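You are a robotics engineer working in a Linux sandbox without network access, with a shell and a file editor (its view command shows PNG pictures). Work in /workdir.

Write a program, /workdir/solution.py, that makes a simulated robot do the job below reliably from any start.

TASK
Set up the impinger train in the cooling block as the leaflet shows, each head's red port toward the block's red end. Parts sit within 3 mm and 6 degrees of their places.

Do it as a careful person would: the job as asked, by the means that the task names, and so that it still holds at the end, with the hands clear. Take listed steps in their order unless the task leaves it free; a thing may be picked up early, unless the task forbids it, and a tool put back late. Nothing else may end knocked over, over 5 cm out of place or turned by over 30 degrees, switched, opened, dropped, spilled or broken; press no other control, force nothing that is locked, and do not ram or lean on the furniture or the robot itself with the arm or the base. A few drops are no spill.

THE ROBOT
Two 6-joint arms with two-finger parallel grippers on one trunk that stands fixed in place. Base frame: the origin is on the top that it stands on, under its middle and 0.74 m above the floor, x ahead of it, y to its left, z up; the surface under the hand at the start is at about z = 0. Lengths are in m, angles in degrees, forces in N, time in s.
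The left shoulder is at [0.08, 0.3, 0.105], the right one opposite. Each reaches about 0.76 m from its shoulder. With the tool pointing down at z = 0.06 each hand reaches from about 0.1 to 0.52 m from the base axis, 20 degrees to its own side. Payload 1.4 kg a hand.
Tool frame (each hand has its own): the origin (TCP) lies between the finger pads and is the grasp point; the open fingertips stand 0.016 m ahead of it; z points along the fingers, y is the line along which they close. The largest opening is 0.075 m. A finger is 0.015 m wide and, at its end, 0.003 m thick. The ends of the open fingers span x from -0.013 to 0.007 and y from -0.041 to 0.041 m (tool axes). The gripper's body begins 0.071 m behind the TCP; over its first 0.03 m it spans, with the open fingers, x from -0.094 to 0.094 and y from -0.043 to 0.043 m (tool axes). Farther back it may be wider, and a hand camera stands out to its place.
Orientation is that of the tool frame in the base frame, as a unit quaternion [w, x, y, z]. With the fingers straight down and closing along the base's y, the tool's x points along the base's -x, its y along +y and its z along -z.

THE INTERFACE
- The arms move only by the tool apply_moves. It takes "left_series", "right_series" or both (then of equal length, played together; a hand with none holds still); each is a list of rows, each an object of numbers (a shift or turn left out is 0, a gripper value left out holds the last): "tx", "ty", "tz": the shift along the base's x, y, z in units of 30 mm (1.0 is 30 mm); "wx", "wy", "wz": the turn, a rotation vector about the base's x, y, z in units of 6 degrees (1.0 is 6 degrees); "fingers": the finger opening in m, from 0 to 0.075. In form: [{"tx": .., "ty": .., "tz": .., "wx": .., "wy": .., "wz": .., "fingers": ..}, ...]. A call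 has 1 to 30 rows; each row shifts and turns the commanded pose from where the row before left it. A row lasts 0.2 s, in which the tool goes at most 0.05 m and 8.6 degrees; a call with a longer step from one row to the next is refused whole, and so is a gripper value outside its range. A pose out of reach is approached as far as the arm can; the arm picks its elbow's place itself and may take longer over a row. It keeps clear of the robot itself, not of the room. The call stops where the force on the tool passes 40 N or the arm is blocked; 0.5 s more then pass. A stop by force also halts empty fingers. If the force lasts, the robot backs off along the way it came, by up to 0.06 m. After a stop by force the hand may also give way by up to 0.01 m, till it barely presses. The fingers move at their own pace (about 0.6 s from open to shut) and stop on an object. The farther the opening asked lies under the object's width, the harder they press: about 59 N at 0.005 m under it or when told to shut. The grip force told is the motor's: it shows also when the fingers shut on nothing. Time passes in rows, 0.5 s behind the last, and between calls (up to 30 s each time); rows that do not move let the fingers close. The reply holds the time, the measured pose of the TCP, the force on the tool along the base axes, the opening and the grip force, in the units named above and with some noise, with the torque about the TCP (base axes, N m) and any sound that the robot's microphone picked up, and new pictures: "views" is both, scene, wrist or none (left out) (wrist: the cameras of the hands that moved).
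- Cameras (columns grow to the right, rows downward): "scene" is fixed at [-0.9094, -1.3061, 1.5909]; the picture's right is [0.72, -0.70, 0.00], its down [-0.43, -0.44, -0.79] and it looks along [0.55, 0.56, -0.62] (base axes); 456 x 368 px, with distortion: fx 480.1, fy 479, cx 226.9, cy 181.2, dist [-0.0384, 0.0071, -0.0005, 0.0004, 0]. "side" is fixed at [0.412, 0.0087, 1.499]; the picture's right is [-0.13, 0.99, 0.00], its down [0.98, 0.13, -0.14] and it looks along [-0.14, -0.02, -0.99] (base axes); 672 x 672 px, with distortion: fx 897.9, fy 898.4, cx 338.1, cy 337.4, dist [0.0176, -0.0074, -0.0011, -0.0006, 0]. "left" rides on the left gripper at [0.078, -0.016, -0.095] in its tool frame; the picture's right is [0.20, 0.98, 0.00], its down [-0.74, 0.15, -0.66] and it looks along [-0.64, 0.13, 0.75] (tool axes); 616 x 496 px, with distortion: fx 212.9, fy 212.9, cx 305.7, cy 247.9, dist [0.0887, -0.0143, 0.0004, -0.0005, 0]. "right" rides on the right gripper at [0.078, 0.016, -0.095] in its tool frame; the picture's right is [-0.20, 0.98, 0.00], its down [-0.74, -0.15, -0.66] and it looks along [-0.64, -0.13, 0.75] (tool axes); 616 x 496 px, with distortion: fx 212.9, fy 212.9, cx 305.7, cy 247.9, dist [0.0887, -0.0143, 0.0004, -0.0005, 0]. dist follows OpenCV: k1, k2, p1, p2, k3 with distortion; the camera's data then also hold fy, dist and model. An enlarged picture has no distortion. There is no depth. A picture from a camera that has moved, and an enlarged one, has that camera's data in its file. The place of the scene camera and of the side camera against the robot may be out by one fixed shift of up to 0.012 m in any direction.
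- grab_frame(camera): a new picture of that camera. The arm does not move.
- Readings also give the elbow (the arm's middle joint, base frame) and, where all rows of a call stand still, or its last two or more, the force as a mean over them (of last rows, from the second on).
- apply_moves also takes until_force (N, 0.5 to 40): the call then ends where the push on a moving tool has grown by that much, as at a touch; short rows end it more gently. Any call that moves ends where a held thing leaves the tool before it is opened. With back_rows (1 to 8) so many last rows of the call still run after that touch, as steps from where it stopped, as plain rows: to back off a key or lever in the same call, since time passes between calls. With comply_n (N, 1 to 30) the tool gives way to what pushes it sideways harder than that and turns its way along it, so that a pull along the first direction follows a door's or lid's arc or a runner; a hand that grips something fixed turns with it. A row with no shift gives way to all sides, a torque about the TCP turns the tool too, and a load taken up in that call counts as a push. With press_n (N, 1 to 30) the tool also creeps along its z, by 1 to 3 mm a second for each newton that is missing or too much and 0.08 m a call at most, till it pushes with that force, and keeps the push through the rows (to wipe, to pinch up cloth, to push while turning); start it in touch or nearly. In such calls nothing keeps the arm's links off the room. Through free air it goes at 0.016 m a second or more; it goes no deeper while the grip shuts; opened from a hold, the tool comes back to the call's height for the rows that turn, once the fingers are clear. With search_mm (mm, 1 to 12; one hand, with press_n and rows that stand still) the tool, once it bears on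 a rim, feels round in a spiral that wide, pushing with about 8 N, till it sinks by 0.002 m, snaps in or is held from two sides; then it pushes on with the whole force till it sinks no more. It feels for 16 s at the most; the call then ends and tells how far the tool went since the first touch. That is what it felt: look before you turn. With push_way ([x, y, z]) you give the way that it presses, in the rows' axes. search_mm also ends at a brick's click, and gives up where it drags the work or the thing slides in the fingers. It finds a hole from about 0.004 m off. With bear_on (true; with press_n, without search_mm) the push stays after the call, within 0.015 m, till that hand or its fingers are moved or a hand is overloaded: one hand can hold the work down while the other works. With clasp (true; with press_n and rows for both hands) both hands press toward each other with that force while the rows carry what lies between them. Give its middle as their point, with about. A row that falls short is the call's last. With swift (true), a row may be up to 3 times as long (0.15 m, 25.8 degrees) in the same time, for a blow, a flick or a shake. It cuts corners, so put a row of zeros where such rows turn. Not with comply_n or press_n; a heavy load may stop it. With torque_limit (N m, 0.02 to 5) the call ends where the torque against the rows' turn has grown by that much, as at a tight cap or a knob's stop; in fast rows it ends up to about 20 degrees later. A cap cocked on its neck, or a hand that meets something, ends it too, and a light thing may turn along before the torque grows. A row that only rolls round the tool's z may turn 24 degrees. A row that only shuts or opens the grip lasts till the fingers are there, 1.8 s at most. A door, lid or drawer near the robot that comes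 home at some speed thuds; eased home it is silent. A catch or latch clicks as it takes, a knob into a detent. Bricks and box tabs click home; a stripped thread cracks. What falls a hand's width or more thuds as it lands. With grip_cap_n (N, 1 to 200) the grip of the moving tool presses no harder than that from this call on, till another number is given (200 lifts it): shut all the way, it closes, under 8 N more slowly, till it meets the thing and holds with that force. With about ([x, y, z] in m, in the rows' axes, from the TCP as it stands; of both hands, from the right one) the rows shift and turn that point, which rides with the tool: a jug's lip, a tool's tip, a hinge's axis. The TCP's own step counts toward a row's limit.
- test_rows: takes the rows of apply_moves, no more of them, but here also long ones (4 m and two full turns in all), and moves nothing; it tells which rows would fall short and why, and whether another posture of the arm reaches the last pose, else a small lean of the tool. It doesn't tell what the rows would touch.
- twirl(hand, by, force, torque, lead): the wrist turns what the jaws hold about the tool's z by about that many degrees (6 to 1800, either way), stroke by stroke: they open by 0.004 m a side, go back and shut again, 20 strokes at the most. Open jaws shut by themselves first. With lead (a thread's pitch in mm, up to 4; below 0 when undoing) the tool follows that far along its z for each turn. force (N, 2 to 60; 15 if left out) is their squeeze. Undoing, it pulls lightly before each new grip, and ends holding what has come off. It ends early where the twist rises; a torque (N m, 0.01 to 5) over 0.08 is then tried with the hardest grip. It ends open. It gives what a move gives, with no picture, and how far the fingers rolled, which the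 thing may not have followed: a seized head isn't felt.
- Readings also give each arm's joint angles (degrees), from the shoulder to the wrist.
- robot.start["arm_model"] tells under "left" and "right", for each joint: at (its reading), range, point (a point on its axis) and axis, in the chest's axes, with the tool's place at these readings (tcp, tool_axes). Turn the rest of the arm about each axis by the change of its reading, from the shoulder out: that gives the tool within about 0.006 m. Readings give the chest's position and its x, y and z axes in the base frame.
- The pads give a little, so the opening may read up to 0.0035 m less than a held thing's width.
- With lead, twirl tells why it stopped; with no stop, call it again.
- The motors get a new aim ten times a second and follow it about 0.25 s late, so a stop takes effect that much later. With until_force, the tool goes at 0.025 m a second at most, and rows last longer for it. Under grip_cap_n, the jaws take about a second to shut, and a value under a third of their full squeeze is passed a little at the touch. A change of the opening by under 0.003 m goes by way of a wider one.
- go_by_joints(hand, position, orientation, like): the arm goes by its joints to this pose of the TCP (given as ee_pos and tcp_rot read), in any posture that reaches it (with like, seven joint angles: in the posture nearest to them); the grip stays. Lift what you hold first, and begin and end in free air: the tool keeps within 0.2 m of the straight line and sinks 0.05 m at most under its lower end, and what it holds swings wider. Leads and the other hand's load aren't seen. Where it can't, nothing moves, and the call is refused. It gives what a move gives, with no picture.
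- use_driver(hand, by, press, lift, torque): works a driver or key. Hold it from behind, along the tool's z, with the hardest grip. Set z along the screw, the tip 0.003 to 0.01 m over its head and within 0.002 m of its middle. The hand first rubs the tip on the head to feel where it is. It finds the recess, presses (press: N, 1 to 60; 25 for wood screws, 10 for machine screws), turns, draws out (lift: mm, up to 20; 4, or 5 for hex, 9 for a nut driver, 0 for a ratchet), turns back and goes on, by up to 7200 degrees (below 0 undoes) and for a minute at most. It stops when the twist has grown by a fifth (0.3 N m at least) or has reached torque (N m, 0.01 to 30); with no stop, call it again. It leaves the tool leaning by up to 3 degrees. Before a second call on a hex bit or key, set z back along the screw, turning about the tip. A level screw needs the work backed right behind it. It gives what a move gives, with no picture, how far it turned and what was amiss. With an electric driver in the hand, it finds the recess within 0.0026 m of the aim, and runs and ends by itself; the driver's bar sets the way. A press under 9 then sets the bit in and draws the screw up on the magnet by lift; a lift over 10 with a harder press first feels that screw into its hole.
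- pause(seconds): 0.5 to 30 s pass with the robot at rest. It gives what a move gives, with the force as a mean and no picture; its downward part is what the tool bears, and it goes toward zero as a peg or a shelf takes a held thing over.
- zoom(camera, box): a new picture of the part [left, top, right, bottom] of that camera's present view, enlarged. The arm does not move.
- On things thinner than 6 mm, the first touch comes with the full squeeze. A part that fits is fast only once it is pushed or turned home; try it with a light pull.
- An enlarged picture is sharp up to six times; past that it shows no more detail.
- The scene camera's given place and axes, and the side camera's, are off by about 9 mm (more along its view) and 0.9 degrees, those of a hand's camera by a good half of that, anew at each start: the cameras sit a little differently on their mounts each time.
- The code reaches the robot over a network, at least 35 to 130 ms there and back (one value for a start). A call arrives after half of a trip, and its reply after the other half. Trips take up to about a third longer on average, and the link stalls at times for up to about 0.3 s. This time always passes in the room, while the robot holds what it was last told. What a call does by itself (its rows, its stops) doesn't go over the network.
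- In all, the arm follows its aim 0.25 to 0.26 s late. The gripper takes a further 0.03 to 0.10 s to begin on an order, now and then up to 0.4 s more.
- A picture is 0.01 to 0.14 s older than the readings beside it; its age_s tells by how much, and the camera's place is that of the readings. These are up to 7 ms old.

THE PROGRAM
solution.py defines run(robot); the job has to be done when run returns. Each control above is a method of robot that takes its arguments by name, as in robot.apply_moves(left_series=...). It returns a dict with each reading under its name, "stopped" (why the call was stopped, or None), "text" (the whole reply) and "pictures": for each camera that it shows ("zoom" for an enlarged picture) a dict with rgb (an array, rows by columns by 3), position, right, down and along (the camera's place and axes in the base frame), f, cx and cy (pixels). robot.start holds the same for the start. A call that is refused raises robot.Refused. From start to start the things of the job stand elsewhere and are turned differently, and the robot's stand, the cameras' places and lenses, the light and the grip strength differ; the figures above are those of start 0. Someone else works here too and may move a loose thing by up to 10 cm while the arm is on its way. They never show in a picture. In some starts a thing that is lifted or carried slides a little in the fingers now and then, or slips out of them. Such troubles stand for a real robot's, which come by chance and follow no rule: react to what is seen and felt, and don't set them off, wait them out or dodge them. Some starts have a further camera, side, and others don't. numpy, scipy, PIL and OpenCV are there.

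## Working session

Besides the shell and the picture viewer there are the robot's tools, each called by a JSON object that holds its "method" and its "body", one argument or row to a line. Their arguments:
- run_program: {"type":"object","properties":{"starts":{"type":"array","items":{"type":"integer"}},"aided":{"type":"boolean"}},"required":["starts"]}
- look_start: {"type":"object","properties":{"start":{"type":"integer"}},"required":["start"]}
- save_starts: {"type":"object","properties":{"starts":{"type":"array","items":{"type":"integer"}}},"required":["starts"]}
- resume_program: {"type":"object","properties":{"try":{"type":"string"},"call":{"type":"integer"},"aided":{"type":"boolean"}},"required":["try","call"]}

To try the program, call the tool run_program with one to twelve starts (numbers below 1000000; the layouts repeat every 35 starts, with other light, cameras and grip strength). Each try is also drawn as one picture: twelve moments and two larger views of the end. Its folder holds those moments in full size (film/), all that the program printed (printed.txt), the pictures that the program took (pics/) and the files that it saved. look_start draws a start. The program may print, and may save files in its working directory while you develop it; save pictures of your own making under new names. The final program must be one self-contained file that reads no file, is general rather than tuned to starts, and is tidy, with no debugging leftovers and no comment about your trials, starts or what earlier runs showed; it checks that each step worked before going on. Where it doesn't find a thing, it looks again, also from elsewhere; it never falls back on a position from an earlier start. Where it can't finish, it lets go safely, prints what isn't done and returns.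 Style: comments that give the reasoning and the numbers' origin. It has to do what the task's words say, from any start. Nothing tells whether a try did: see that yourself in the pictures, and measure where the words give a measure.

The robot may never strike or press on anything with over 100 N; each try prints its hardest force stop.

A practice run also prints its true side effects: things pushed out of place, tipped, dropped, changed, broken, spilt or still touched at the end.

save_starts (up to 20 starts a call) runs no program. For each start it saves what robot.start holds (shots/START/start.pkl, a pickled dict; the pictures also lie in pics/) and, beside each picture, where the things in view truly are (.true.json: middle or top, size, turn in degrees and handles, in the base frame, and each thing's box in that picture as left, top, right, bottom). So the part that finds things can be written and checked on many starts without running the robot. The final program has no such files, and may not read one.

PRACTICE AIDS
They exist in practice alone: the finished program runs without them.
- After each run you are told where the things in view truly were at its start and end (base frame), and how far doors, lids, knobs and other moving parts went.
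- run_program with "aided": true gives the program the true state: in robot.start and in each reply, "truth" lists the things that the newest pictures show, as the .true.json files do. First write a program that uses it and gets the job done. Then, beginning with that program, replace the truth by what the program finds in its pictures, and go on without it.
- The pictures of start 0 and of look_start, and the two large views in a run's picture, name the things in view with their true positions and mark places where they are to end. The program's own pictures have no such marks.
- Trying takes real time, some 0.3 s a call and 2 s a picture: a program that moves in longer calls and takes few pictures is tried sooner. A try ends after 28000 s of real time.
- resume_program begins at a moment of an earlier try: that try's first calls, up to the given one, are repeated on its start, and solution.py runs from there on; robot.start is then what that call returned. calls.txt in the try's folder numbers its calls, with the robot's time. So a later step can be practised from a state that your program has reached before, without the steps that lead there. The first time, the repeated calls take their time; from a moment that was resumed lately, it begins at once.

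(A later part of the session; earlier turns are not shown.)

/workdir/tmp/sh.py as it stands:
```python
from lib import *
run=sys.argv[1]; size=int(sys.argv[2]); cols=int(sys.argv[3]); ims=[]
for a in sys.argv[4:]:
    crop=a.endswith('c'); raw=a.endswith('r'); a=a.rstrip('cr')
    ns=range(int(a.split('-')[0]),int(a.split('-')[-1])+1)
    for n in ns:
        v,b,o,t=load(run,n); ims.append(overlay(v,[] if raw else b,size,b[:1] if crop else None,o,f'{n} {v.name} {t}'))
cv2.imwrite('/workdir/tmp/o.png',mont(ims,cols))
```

```bash
cd /workdir && grep -v "block \|adjust\|examine\|inspect\|fixture" runs/012_start4/note.txt | cut -c1-330; echo; grep -c . runs/012_start0/note.txt; cut -c1-140 runs/012_start0/note.txt | sed -n 28,130p
```

```text
   9   10   2 c6 mount left 0.94 [ 5.16 -0.66 -0.21 -0.    0.24  0.04]
  30   33   3 c20 mount right 0.95 [-0.48  0.85 -4.59 -0.27 -0.04  0.26]
  64   65   6 c35 fixed side [14.31 -7.7   0.68  0.71  0.07  0.1 ]
  64   66   6 c36 fixed scene [19.9  -4.59 -9.84 -0.   -0.72  0.1 ]
 150  191  36 c91 TAKE blue bottle [358.3  459.17  51.81] left cost 0.04 w 32 [ 55.74  11.64 118.15  50.69 -44.52  88.77] [ 0.  0. 60.]
 156  196  36 c94   again 0.87 [ 1.72 -3.64 -1.05 -0.33 -0.17 10.18] ['#68', '#69']
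 158  197  36 c95     settle [-0.2  -0.8  -0.42 -0.32 -0.18  0.06]
 160  198  36 c97     settle [-1.07 -0.08 -0.19  0.09  0.03 -0.22]
 161  199  36 c98     settle [-0.58  0.43 -0.05 -0.04  0.29  0.34]
 162  200  36 c99   width 30.90 [ 0.39 -0.63  0.05 -0.14 -0.23 -0.18]
 164  203  37 c101   load 0.45 [17.08 -0.31 10.77 -9.98 11.01 12.12] #70
 164  203  37 c101 INSERT 1 blue bottle cost 0.00 facing -135 [ 24.91   0.87 122.97  52.21 -33.99  97.13]
 168  208  37 c103   load 0.51 [ 1.32  0.65  0.49  1.22  0.57 -2.2 ] #71
 168  212  38 c106   measure [0.42 1.13] off [ 2.88  1.23 50.44] tilt 1.3 moved [array([-0.53,  2.86, -2.26,  1.55,  0.09,  0.  ]), array([-3.07,  1.27, -1.92,  0.08,  0.19, -0.32])] sd 0.21 ['left#72', 'right#73', 'side#74']
 168  212  38 c106 TROUBLE the blue bottle could not be measured against its place
 168  212  38 c106 INSERT 1 blue bottle cost 0.19 facing -15 [-25.57   0.98 122.63  52.5   33.42 -97.34]
 179  226  39 c109   load 0.42 [ 1.02 -3.25 -2.38  0.59 -0.47  2.62] #75
 179  230  39 c111   measure [0.69 1.08] off [-7.87  0.38 46.71] tilt 5.6 moved [array([-7.01,  1.32, -4.61,  1.61,  3.78,  0.11]), array([-1.86, -0.14,  1.04, -0.22,  0.26, -0.13])] sd 0.19 ['left#76', 'right#77']
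 181  231  39 c112     settle [ 0.14  0.59  1.69 -0.77 -0.96  0.47]
 182  232  39 c113     settle [-0.11 -0.64  0.   -0.21 -0.04  0.1 ]
 183  233  39 c114     settle [-0.01 -0.25  0.4   0.04  0.18 -0.23]
 183  235  39 c116   measure [0.79 1.06] off [-0.58 -6.7  37.69] tilt 4.0 moved [array([-0.83, -5.74, -0.11, -3.31,  0.35, -0.12]), array([ 0.52,  1.35, -2.34,  0.63,  0.09,  0.18])] sd 0.48 ['left#78', 'right#79']
 183  235  39 c116   aim 6.48 3.98
 184  237  39 c117     settle [ 0.07  0.5  -1.47  0.47  0.42  0.01]
 185  238  39 c118     settle [-0.22  0.4   0.3   0.34  0.22 -0.07]
 186  239  39 c119     settle [ 0.3  -0.88  1.28  0.19 -0.18 -0.15]
 187  240  39 c120     settle [ 0.61  0.34  0.75 -0.59 -0.36 -0.03]
 187  242  39 c122   measure [0.83 1.1 ] off [-0.57 -2.14 35.49] tilt 1.4 moved [array([ 0.16, -3.87, -0.14, -2.19, -0.11, -0.02]), array([-0.55, -1.4 ,  0.96, -0.16,  0.11, -0.18])] sd 0.45 ['left#80', 'right#81']
 187  242  39 c122   aim 2.17 1.44
 188  243  39 c123     settle [-0.25  0.14 -0.26  0.4   0.16  0.25]
 188  245  39 c125   measure [0.76 1.16] off [ 0.88 -0.3  38.12] tilt 0.4 moved [array([-0.13,  0.65,  1.  ,  0.4 ,  0.  ,  0.07]), array([-0.03,  0.01,  0.1 ,  0.01,  0.24,  0.11])] sd 0.37 ['left#82', 'right#83']
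 188  245  39 c125   aim 0.44 0.40
 190  247  39 c126   in [ 0.4  -0.74  3.7   0.33 -0.42 -0.02] [-0.2, 0.4, 1.8]
 190  249  40 c127   measure [0.83 1.31] off [ 3.95 -3.65 33.56] tilt 2.6 moved [array([ 2.48, -2.92, -0.41, -1.63, -1.45, -0.02]), array([-0.29,  0.43, -2.05,  0.43,  0.04, -0.14])] sd 1.35 ['left#84']
 191  250  40 c128 TROUBLE the blue bottle caught on the rim
 191  250  40 c128 INSERT 1 blue bottle cost 0.70 facing -150 [ 25.75  14.5  110.16  66.22 -37.79  75.72]
 202  268  41 c131   load 0.58 [-0.13 -4.79 -2.81 -2.53 -1.02  6.38] #85
 202  272  41 c134   measure [0.57 1.2 ] off [ 3.67 -0.49 50.59] tilt 1.3 moved [array([-4.53,  0.76, -1.9 ,  0.47,  2.26,  3.17]), array([-2.55,  2.25, -0.63, -0.25, -0.12,  0.11])] sd 0.14 ['left#86', 'right#87', 'side#88']
 204  274  41 c135     settle [-0.72 -1.63  2.81 -0.32 -0.77  0.12]
 205  275  41 c136     settle [ 0.49 -0.02  0.45  0.29 -0.24 -0.16]
 206  276  41 c137     settle [-0.67  0.2  -2.96 -0.1   0.35 -0.04]
 206  277  41 c138     settle [ 0.66  0.63  0.69  0.05  0.11 -0.04]
 207  278  41 c139     settle [ 0.75  0.24  0.57  0.17  0.03 -0.1 ]
 208  279  41 c140     settle [-0.85  0.21 -0.58 -0.07  0.2   0.02]
 208  283  41 c143   measure [0.65 1.2 ] off [-4.35  0.34 37.5 ] tilt 2.7 moved [array([-5.54, -0.49,  0.24, -0.25,  2.93,  1.79]), array([-0.01, -1.21,  0.4 , -0.05,  0.02, -0.21])] sd 0.18 ['left#89', 'right#90', 'side#91']
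 208  283  41 c143   aim 4.81 2.73
 210  284  41 c144     settle [ 0.22 -1.79  0.17 -0.42 -0.42 -0.36]
 210  286  41 c145     settle [-0.11 -0.51 -0.1  -0.24 -0.05 -0.14]
 211  287  41 c146     settle [ 0.05  0.19 -0.63  0.04  0.35  0.33]
 212  288  41 c147     settle [-0.06 -0.19 -0.12  0.39 -0.12 -0.34]
 212  292  42 c150   measure [0.78 1.21] off [ 1.09  2.48 38.08] tilt 1.6 moved [array([ 0.39,  2.94,  0.11,  2.06, -0.27,  4.1 ]), array([-0.45, -0.22, -0.82, -0.01,  0.14, -0.01])] sd 0.13 ['left#92', 'right#93', 'side#94']
 212  292  42 c150   aim 2.78 1.64
 214  293  42 c151     settle [ 0.69  0.95  1.18 -0.36  0.03  0.25]
 214  294  42 c152     settle [-0.54 -0.03  0.45  0.12 -0.27  0.04]
 215  295  42 c153     settle [-0.96 -0.82  0.58  0.19  0.15 -0.05]
 216  297  42 c154     settle [-0.56  1.25  0.27  0.18  0.12  0.31]
 216  300  42 c157   measure [0.77 1.2 ] off [ 1.48 -0.86 36.18] tilt 0.4 moved [array([ 0.3 ,  0.75,  0.1 , -0.15, -0.14, -1.81]), array([ 0.15, -0.16,  0.65, -0.  , -0.  ,  0.04])] sd 0.12 ['left#95', 'right#96', 'side#97']
 216  300  42 c157   aim 1.17 0.41
 218  302  42 c158     settle [ 0.73  0.66 -0.97 -0.02 -0.16  0.11]
 218  303  42 c159     settle [ 0.63  0.46 -0.77 -0.02 -0.16  0.11]
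 219  304  42 c160     settle [-1.07 -1.43 -0.09 -0.22  0.21 -0.23]
 220  305  42 c161     settle [ 0.04 -0.82  1.09 -0.19 -0.   -0.32]
 220  308  42 c164   measure [0.78 1.19] off [ 0.36 -0.95 36.11] tilt 0.2 moved [array([-0.14, -1.3 ,  0.17, -0.04,  0.11,  4.56]), array([ 0.14,  0.53, -0.01, -0.02,  0.02,  0.1 ])] sd 0.13 ['left#98', 'right#99', 'side#100']
 220  308  42 c164   aim 0.74 0.17
 222  311  42 c165   in [-1.06 -1.71  4.08 -0.78 -0.31  0.39] [-0.9, -0.3, -0.4]
 222  314  42 c168   measure [0.81 1.2 ] off [ 0.55 -0.51 32.97] tilt 0.5 moved [array([ 0.83,  2.03, -0.19,  0.89, -0.28,  2.39]), array([-0.16, -0.57, -0.49,  0.23, -0.11, -0.16])] sd 0.14 ['left#101', 'right#102', 'side#103']
 224  316  42 c169 TROUBLE the blue bottle caught on the rim
 224  316  42 c169 INSERT 1 blue bottle cost 0.98 facing -120 [ 27.9   -2.34 132.22  41.66 -43.24 102.15]
 226  321  43 c171   load 0.43 [ -5.64 -12.41   5.4    9.88   0.32   0.62] #104
 226  324  43 c174   measure [0.65 1.11] off [ 1.54  1.33 41.88] tilt 2.8 moved [array([-4.73, -4.51,  5.28, -2.78,  3.07, -1.62]), array([ 2.74,  1.56,  2.01, -0.35, -0.28,  0.22])] sd 0.16 ['left#105', 'right#106', 'side#107']
 228  326  43 c175     settle [ 0.93  0.9  -0.1  -0.24  0.27 -0.4 ]
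 229  327  43 c176     settle [ 0.75  0.28 -0.81  0.03  0.    0.09]
 230  328  43 c177     settle [ 0.07 -0.71  0.29  0.05 -0.06 -0.05]
 231  329  43 c178     settle [-0.14 -0.13  0.2   0.03  0.    0.09]
 231  332  43 c181   measure [0.97 1.17] off [-5.21 -1.51 37.8 ] tilt 3.4 moved [array([-6.3 , -1.35, -0.22, -1.08,  3.27, -1.31]), array([-1.06,  0.12, -1.66,  0.24,  0.16, -0.19])] sd 0.12 ['left#108', 'right#109', 'side#110']
 231  332  43 c181   aim 5.71 3.38
 232  333  43 c182     settle [-1.03 -1.05 -0.25  0.08 -0.18  0.09]
 233  334  43 c183     settle [ 0.16  0.14  0.37  0.14 -0.22 -0.1 ]
 233  337  43 c186   measure [0.94 1.11] off [ 0.01  0.48 36.12] tilt 0.3 moved [array([ 0.56, -1.03, -0.6 , -0.48, -0.1 , -0.03]), array([ 0.5 , -2.23,  0.57, -0.36, -0.07,  0.05])] sd 0.14 ['left#111', 'right#112', 'side#113']
 233  337  43 c186   aim 0.63 0.32
 235  340  43 c187   in [ 0.5  -0.78  2.89  0.08 -0.51  0.06] [0.7, 1.6, 2.7]
 235  343  44 c190   measure [1.01 1.18] off [ 1.42 -1.51 32.06] tilt 0.4 moved [array([-0.15,  0.35,  0.41,  0.33,  0.08,  0.04]), array([-0.11,  1.18, -0.34,  0.32, -0.03, -0.08])] sd 0.14 ['left#114', 'right#115', 'side#116']
 238  347  44 c191   home [ 0.69 -0.59 28.72 -4.02 -3.34  1.13] [-5.1, 6.4, 14.3]
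 241  354  44 c196   measure [0.14 1.14] off [ 6.47 -7.26 29.01] tilt 5.1 moved [array([-0.3 ,  1.74,  0.13,  0.44, -0.31,  0.15]), array([-0.18,  1.87, -0.3 ,  0.22, -0.25,  0.18])] sd 0.18 ['left#117', 'right#118', 'side#119']
 241  354  44 c196 TROUBLE the blue bottle could not be measured against its place
 241  354  44 c196 END 0

348
  27   30   4 c17 block left 0.83 0.96 #25
  27   30   4 c17 adjust 3 [0.41 0.26 0.77 0.39 0.21 0.76] [377.12  -9.21   0.  ]
  33   35   4 c19 block left 0.92 1.00 #26
  33   35   4 c19 adjust 4 [0.41 0.5  1.32 0.36 0.86 1.13] [376.  -10.6   0. ]
  39   40   4 c21 block left 0.81 1.00 #27
  39   40   4 c21 adjust 5 [0.47 0.48 1.28 0.55 0.81 1.16] [375.67 -10.98   0.  ]
  41   43   4 c23 block left 0.78 1.00 #28
  41   43   5 c23 adjust 6 [0.59 0.57 1.4  0.64 1.   1.08] [375.39 -10.43   0.  ]
  45   47   5 c25 mount right 0.97 [ 2.44 -1.75 -4.14  0.29  0.56 -0.63]
  48   50   5 c27 block right 0.80 1.00 #29
  48   50   5 c27 adjust 7 [0.55 0.53 1.3  0.6  0.93 1.  ] [375.63 -10.45   0.  ]
  50   54   5 c29 block right 0.89 1.00 #30
  50   54   6 c29 adjust 8 [0.5  0.55 1.23 0.59 0.96 0.95] [377.41  -9.58   0.  ]
  53   56   6 c31 block right 0.89 1.00 #31
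  53   56   6 c31 adjust 9 [0.48 0.58 1.3  0.55 0.85 0.92] [378.1   -9.09   0.  ]
  55   59   6 c33 block right 0.88 1.00 #32
  55   59   6 c33 adjust 10 [0.55 0.53 1.25 0.52 0.81 0.96] [378.29  -9.11   0.  ]
  60   64   6 c35 block right 0.88 1.00 #33
  60   64   7 c35 adjust 11 [0.59 0.67 1.34 0.52 0.96 0.98] [378.26  -9.44   0.  ]
  66   69   7 c37 block right 0.79 1.00 #34
  66   69   7 c37 adjust 12 [0.56 0.82 1.41 0.56 0.98 0.95] [378.25  -9.78   0.  ]
  70   74   7 c39 block side 0.81 1.00 #35
  70   74   7 c39 block side 0.35 0.41 #36
  70   74   7 c39 block side 0.27 0.51 #37
  70   74   7 c39 block side 0.81 1.00 #38
  70   74   7 c39 block side 0.81 1.00 #39
  70   74   7 c39 block side 0.23 0.36 #40
  70   75   7 c40 block scene 0.82 0.53 #41
  70   75   7 c40 fixed scene [ 17.55   1.7  -24.23   0.01   0.     0.08]
  70   76   8 c41 fixture leaflet scene 1.04 #42
  70   76   8 c41 fixture fittings rack scene 1.17 #43
  70   77   8 c41 fixture head stand scene 0.23 #44
  70   79   9 c42 examine blue bottle scene [145.3  164.26  68.  ] 1.09 #45
  70   80   9 c43 examine yellow bottle scene [254.61 167.56  68.  ] 1.20 #46
  70   82  10 c44 examine orange bottle scene [110.56  68.1   68.  ] 1.22 #47
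  70   84  10 c45 examine bridge scene [341.86 161.32  40.  ] 1.26 #48
  70   87  12 c46 examine head scene [151.22 -67.67  20.  ] 0.63 #49
  79   93  13 c48   inspect right 0.75 ['#50', '#51']
  86   98  13 c50   inspect left 1.09 ['#52', '#53']
  88  102  13 c52   inspect left 1.08 ['#54', '#55']
  92  106  14 c54   inspect left 0.93 ['#56', '#57']
  94  108  14 c56   inspect left 1.18 ['#58', '#59']
  94  110  14 c57 fixture head stand scene 0.89 #60
  94  113  16 c58 examine head scene [ 606.24 -178.1    20.  ] 0.24 #61
  94  115  17 c59 examine head scene [ 383.65 -210.04   20.  ] 0.69 #62
  94  116  17 c60 examine head scene [ 546.54 -250.12   20.  ] 0.24 #63
  94  117  18 c61 examine head scene [ 616.55 -351.49   20.  ] 0.69 #64
  94  119  18 c62 examine head scene [ 371.87 -292.35   20.  ] 0.34 #65
  94  120  18 c63 examine head scene [ 501.33 -282.39   20.  ] 0.36 #66
  94  121  19 c64 examine head scene [ 432.15 -297.68   20.  ] 0.11 #67
  94  122  19 c65 examine head scene [ 596.92 -234.98   20.  ] 0.22 #68
  94  124  19 c66 examine head scene [ 372.85 -366.03   20.  ] 0.13 #69
 102  129  22 c68   inspect right 0.75 ['#70', '#71']
 102  134  23 c70 examine blue bottle scene [499.85 268.03  68.  ] 1.26 #72
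 102  136  24 c71 examine bridge scene [436.94 136.34  40.  ] 1.24 #73
 102  139  25 c72 examine bridge scene [342.83 485.48  40.  ] 0.53 #74
 111  144  26 c74   inspect left 1.19 ['#75', '#76']
 114  148  27 c76   inspect left 1.18 ['#77', '#78']
 118  152  27 c78   inspect left 0.35 ['#79', '#80']
 123  158  28 c81 examine bridge left [311.25 -35.51  40.  ] 1.30 #81
 123  159  28 c82 examine nozzle left [ 128.09 -166.58   24.  ] 0.27 #82
 123  161  29 c83 examine nipple left [478.71 107.07  20.  ] 0.98 #83
 123  164  30 c84 examine head left [490.9  -48.05  20.  ] 0.95 #84
 123  167  31 c85 examine head left [516.94 -94.16  20.  ] 0.39 #85
 123  170  33 c86 examine head left [520.31 154.34  20.  ] 0.20 #86
 123  172  33 c87 examine head left [255.34 -94.61  20.  ] 0.30 #87
 131  175  33 c89   inspect right 1.06 ['#88', '#89']
 133  180  35 c91   inspect right 0.90 ['#90', '#91']
 143  186  36 c94   inspect left 0.93 ['#92', '#93']
 146  191  37 c97 examine nozzle left [ 123.03 -188.67   24.  ] 0.62 #94
 146  194  38 c98 examine head left [ 533.99 -177.9    20.  ] 0.18 #95
 146  195  38 c99 examine head left [ 608.18 -216.12   20.  ] 0.20 #96
 146  197  39 c100 examine head left [ 610.45 -359.6    20.  ] 0.83 #97
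 158  203  39 c103   inspect right 0.83 ['#98', '#99']
 164  209  40 c106 examine head left [358.  420.5  20. ] 0.00 #100
 167  214  41 c109 examine head right [174.05 155.66  20.  ] 0.40 #101
 172  219  41 c112 examine head right [ 466.37 -257.17   20.  ] 0.25 #102
 172  221  42 c113 examine head right [ 400.69 -257.23   20.  ] 0.19 #103
 172  222  42 c114 examine head right [ 550.86 -236.59   20.  ] 0.23 #104
 172  224  42 c115 examine head right [ 600.28 -364.02   20.  ] 0.74 #105
 179  232  44 c118 examine head right [180.12 417.38  20.  ] 0.36 #106
 179  234  45 c119 examine head right [ 92.35 464.09  20.  ] 0.23 #107
 179  237  45 c120 examine head right [126.78 424.34  20.  ] 0.24 #108
 179  238  46 c121 examine head right [136.33 371.85  20.  ] 0.19 #109
 179  240  47 c122 examine head right [186.66 470.05  20.  ] 0.37 #110
 179  242  47 c123 examine head right [188.78 365.2   20.  ] 0.29 #111
 179  244  48 c124 examine head right [ 75.82 514.76  20.  ] 0.18 #112
 179  246  49 c125 examine head right [135.32 494.95  20.  ] 0.18 #113
 179  248  49 c126 examine head right [171.59 307.58  20.  ] 0.26 #114
 179  251  50 c128 examine head scene [ 621.9 -176.6   20. ] 0.23 #115
 179  252  50 c129 examine head scene [ 570.14 -187.18   20.  ] 0.24 #116
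 179  254  51 c130 examine head scene [ 556.97 -108.61   20.  ] 0.27 #117
 179  256  52 c131 examine head scene [545.09 -29.21  20.  ] 0.18 #118
 179  259  53 c132 examine head scene [551.66  23.6   20.  ] 0.26 #119
 179  261  54 c133 examine head scene [551.5  112.73  20.  ] 0.23 #120
 179  263  55 c134 examine head scene [580.54 159.6   20.  ] 0.22 #121
 179  265  55 c135 examine head scene [620.32  86.17  20.  ] 0.25 #122
 179  267  57 c136 examine head scene [395.68 -62.71  20.  ] 0.72 #123
 196  272  58 c138   inspect right 0.40 ['#124', '#125']
 196  274  59 c140 examine head scene [ 629.76 -351.     20.  ] 0.70 #126
 196  277  60 c142 examine head scene [275.06 537.33  20.  ] 0.22 #127
 196  279  60 c143 examine head scene [335.15 542.08  20.  ] 0.29 #128
 196  280  60 c144 examine head scene [618.33 279.57  20.  ] 0.51 #129
```

```bash
cd /workdir/tmp && python3 sh.py 012_start4 500 4 68 70 71 72 73 82 83 84 114 115 117 118
```

```text
(no output)
```

View /workdir/tmp/o.png

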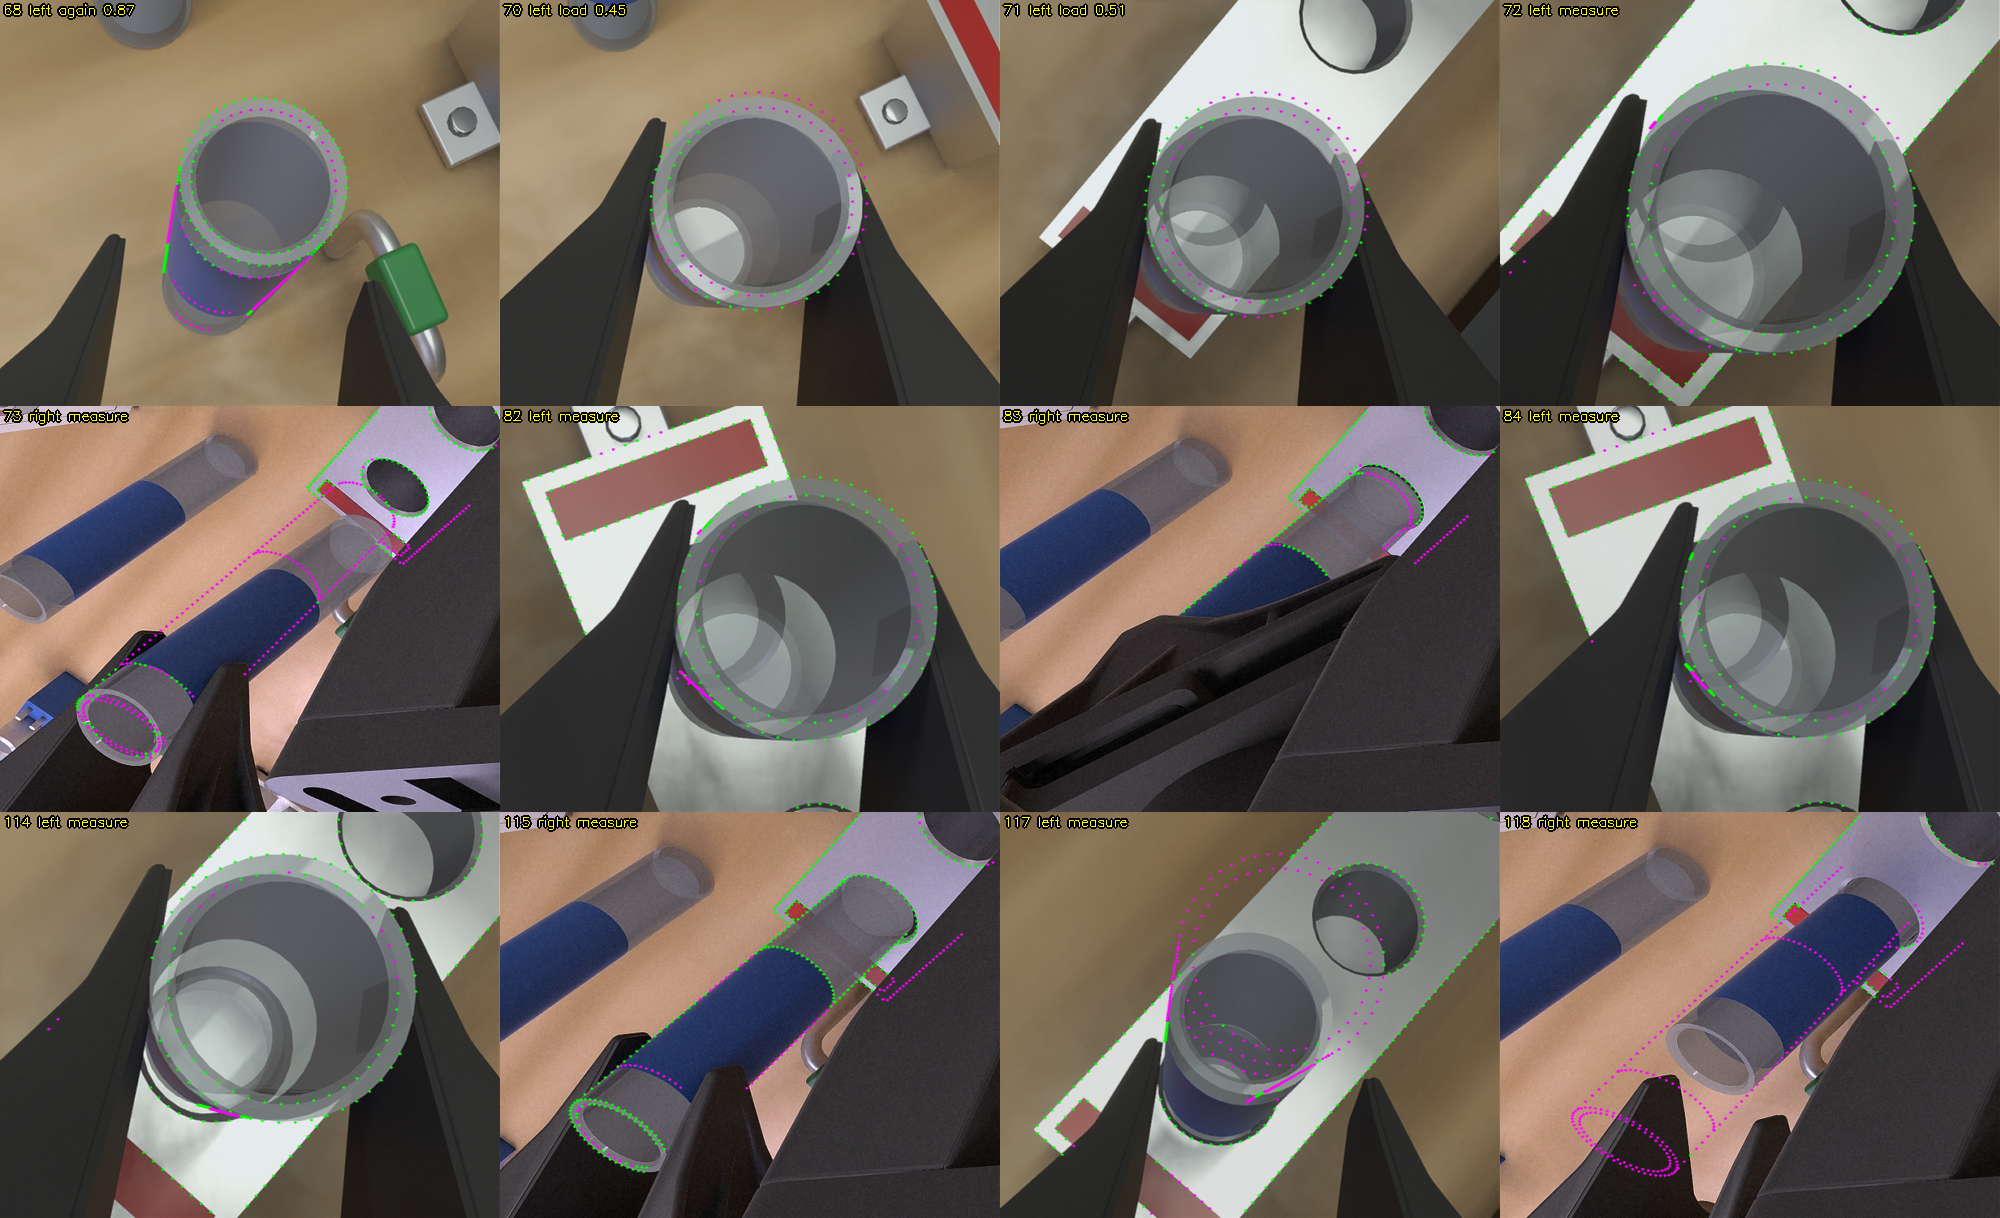

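```bash
cd /workdir/tmp && python3 sh.py 012_start4 1000 2 114r 115r 117r 118r; sed -n 130,348p ../runs/012_start0/note.txt | grep -v "examine" | cut -c1-200 | head -40
```

```text
 202  284  62 c146   inspect left 0.54 ['#130', '#131']
 216  296  62 c150   inspect right 0.29 ['#132', '#133']
 254  362  78 c185   inspect left 0.23 ['#159', '#160']
 384  585 134 c304   inspect right 0.45 ['#245', '#246']
 394  594 136 c307   inspect left 0.46 ['#247', '#248']
 408  606 139 c310   inspect right 0.54 ['#249', '#250']
 455  684 159 c348   inspect right 0.00 None
 469  716 166 c364 TROUBLE there is no way to take a blue bottle
 551  850 198 c430   inspect right 0.25 ['#335', '#336']
 556  861 201 c437   inspect left 0.23 ['#340', '#341']
 574  892 211 c449   inspect left 0.17 ['#350', '#351']
 586  902 212 c453 END 0
```

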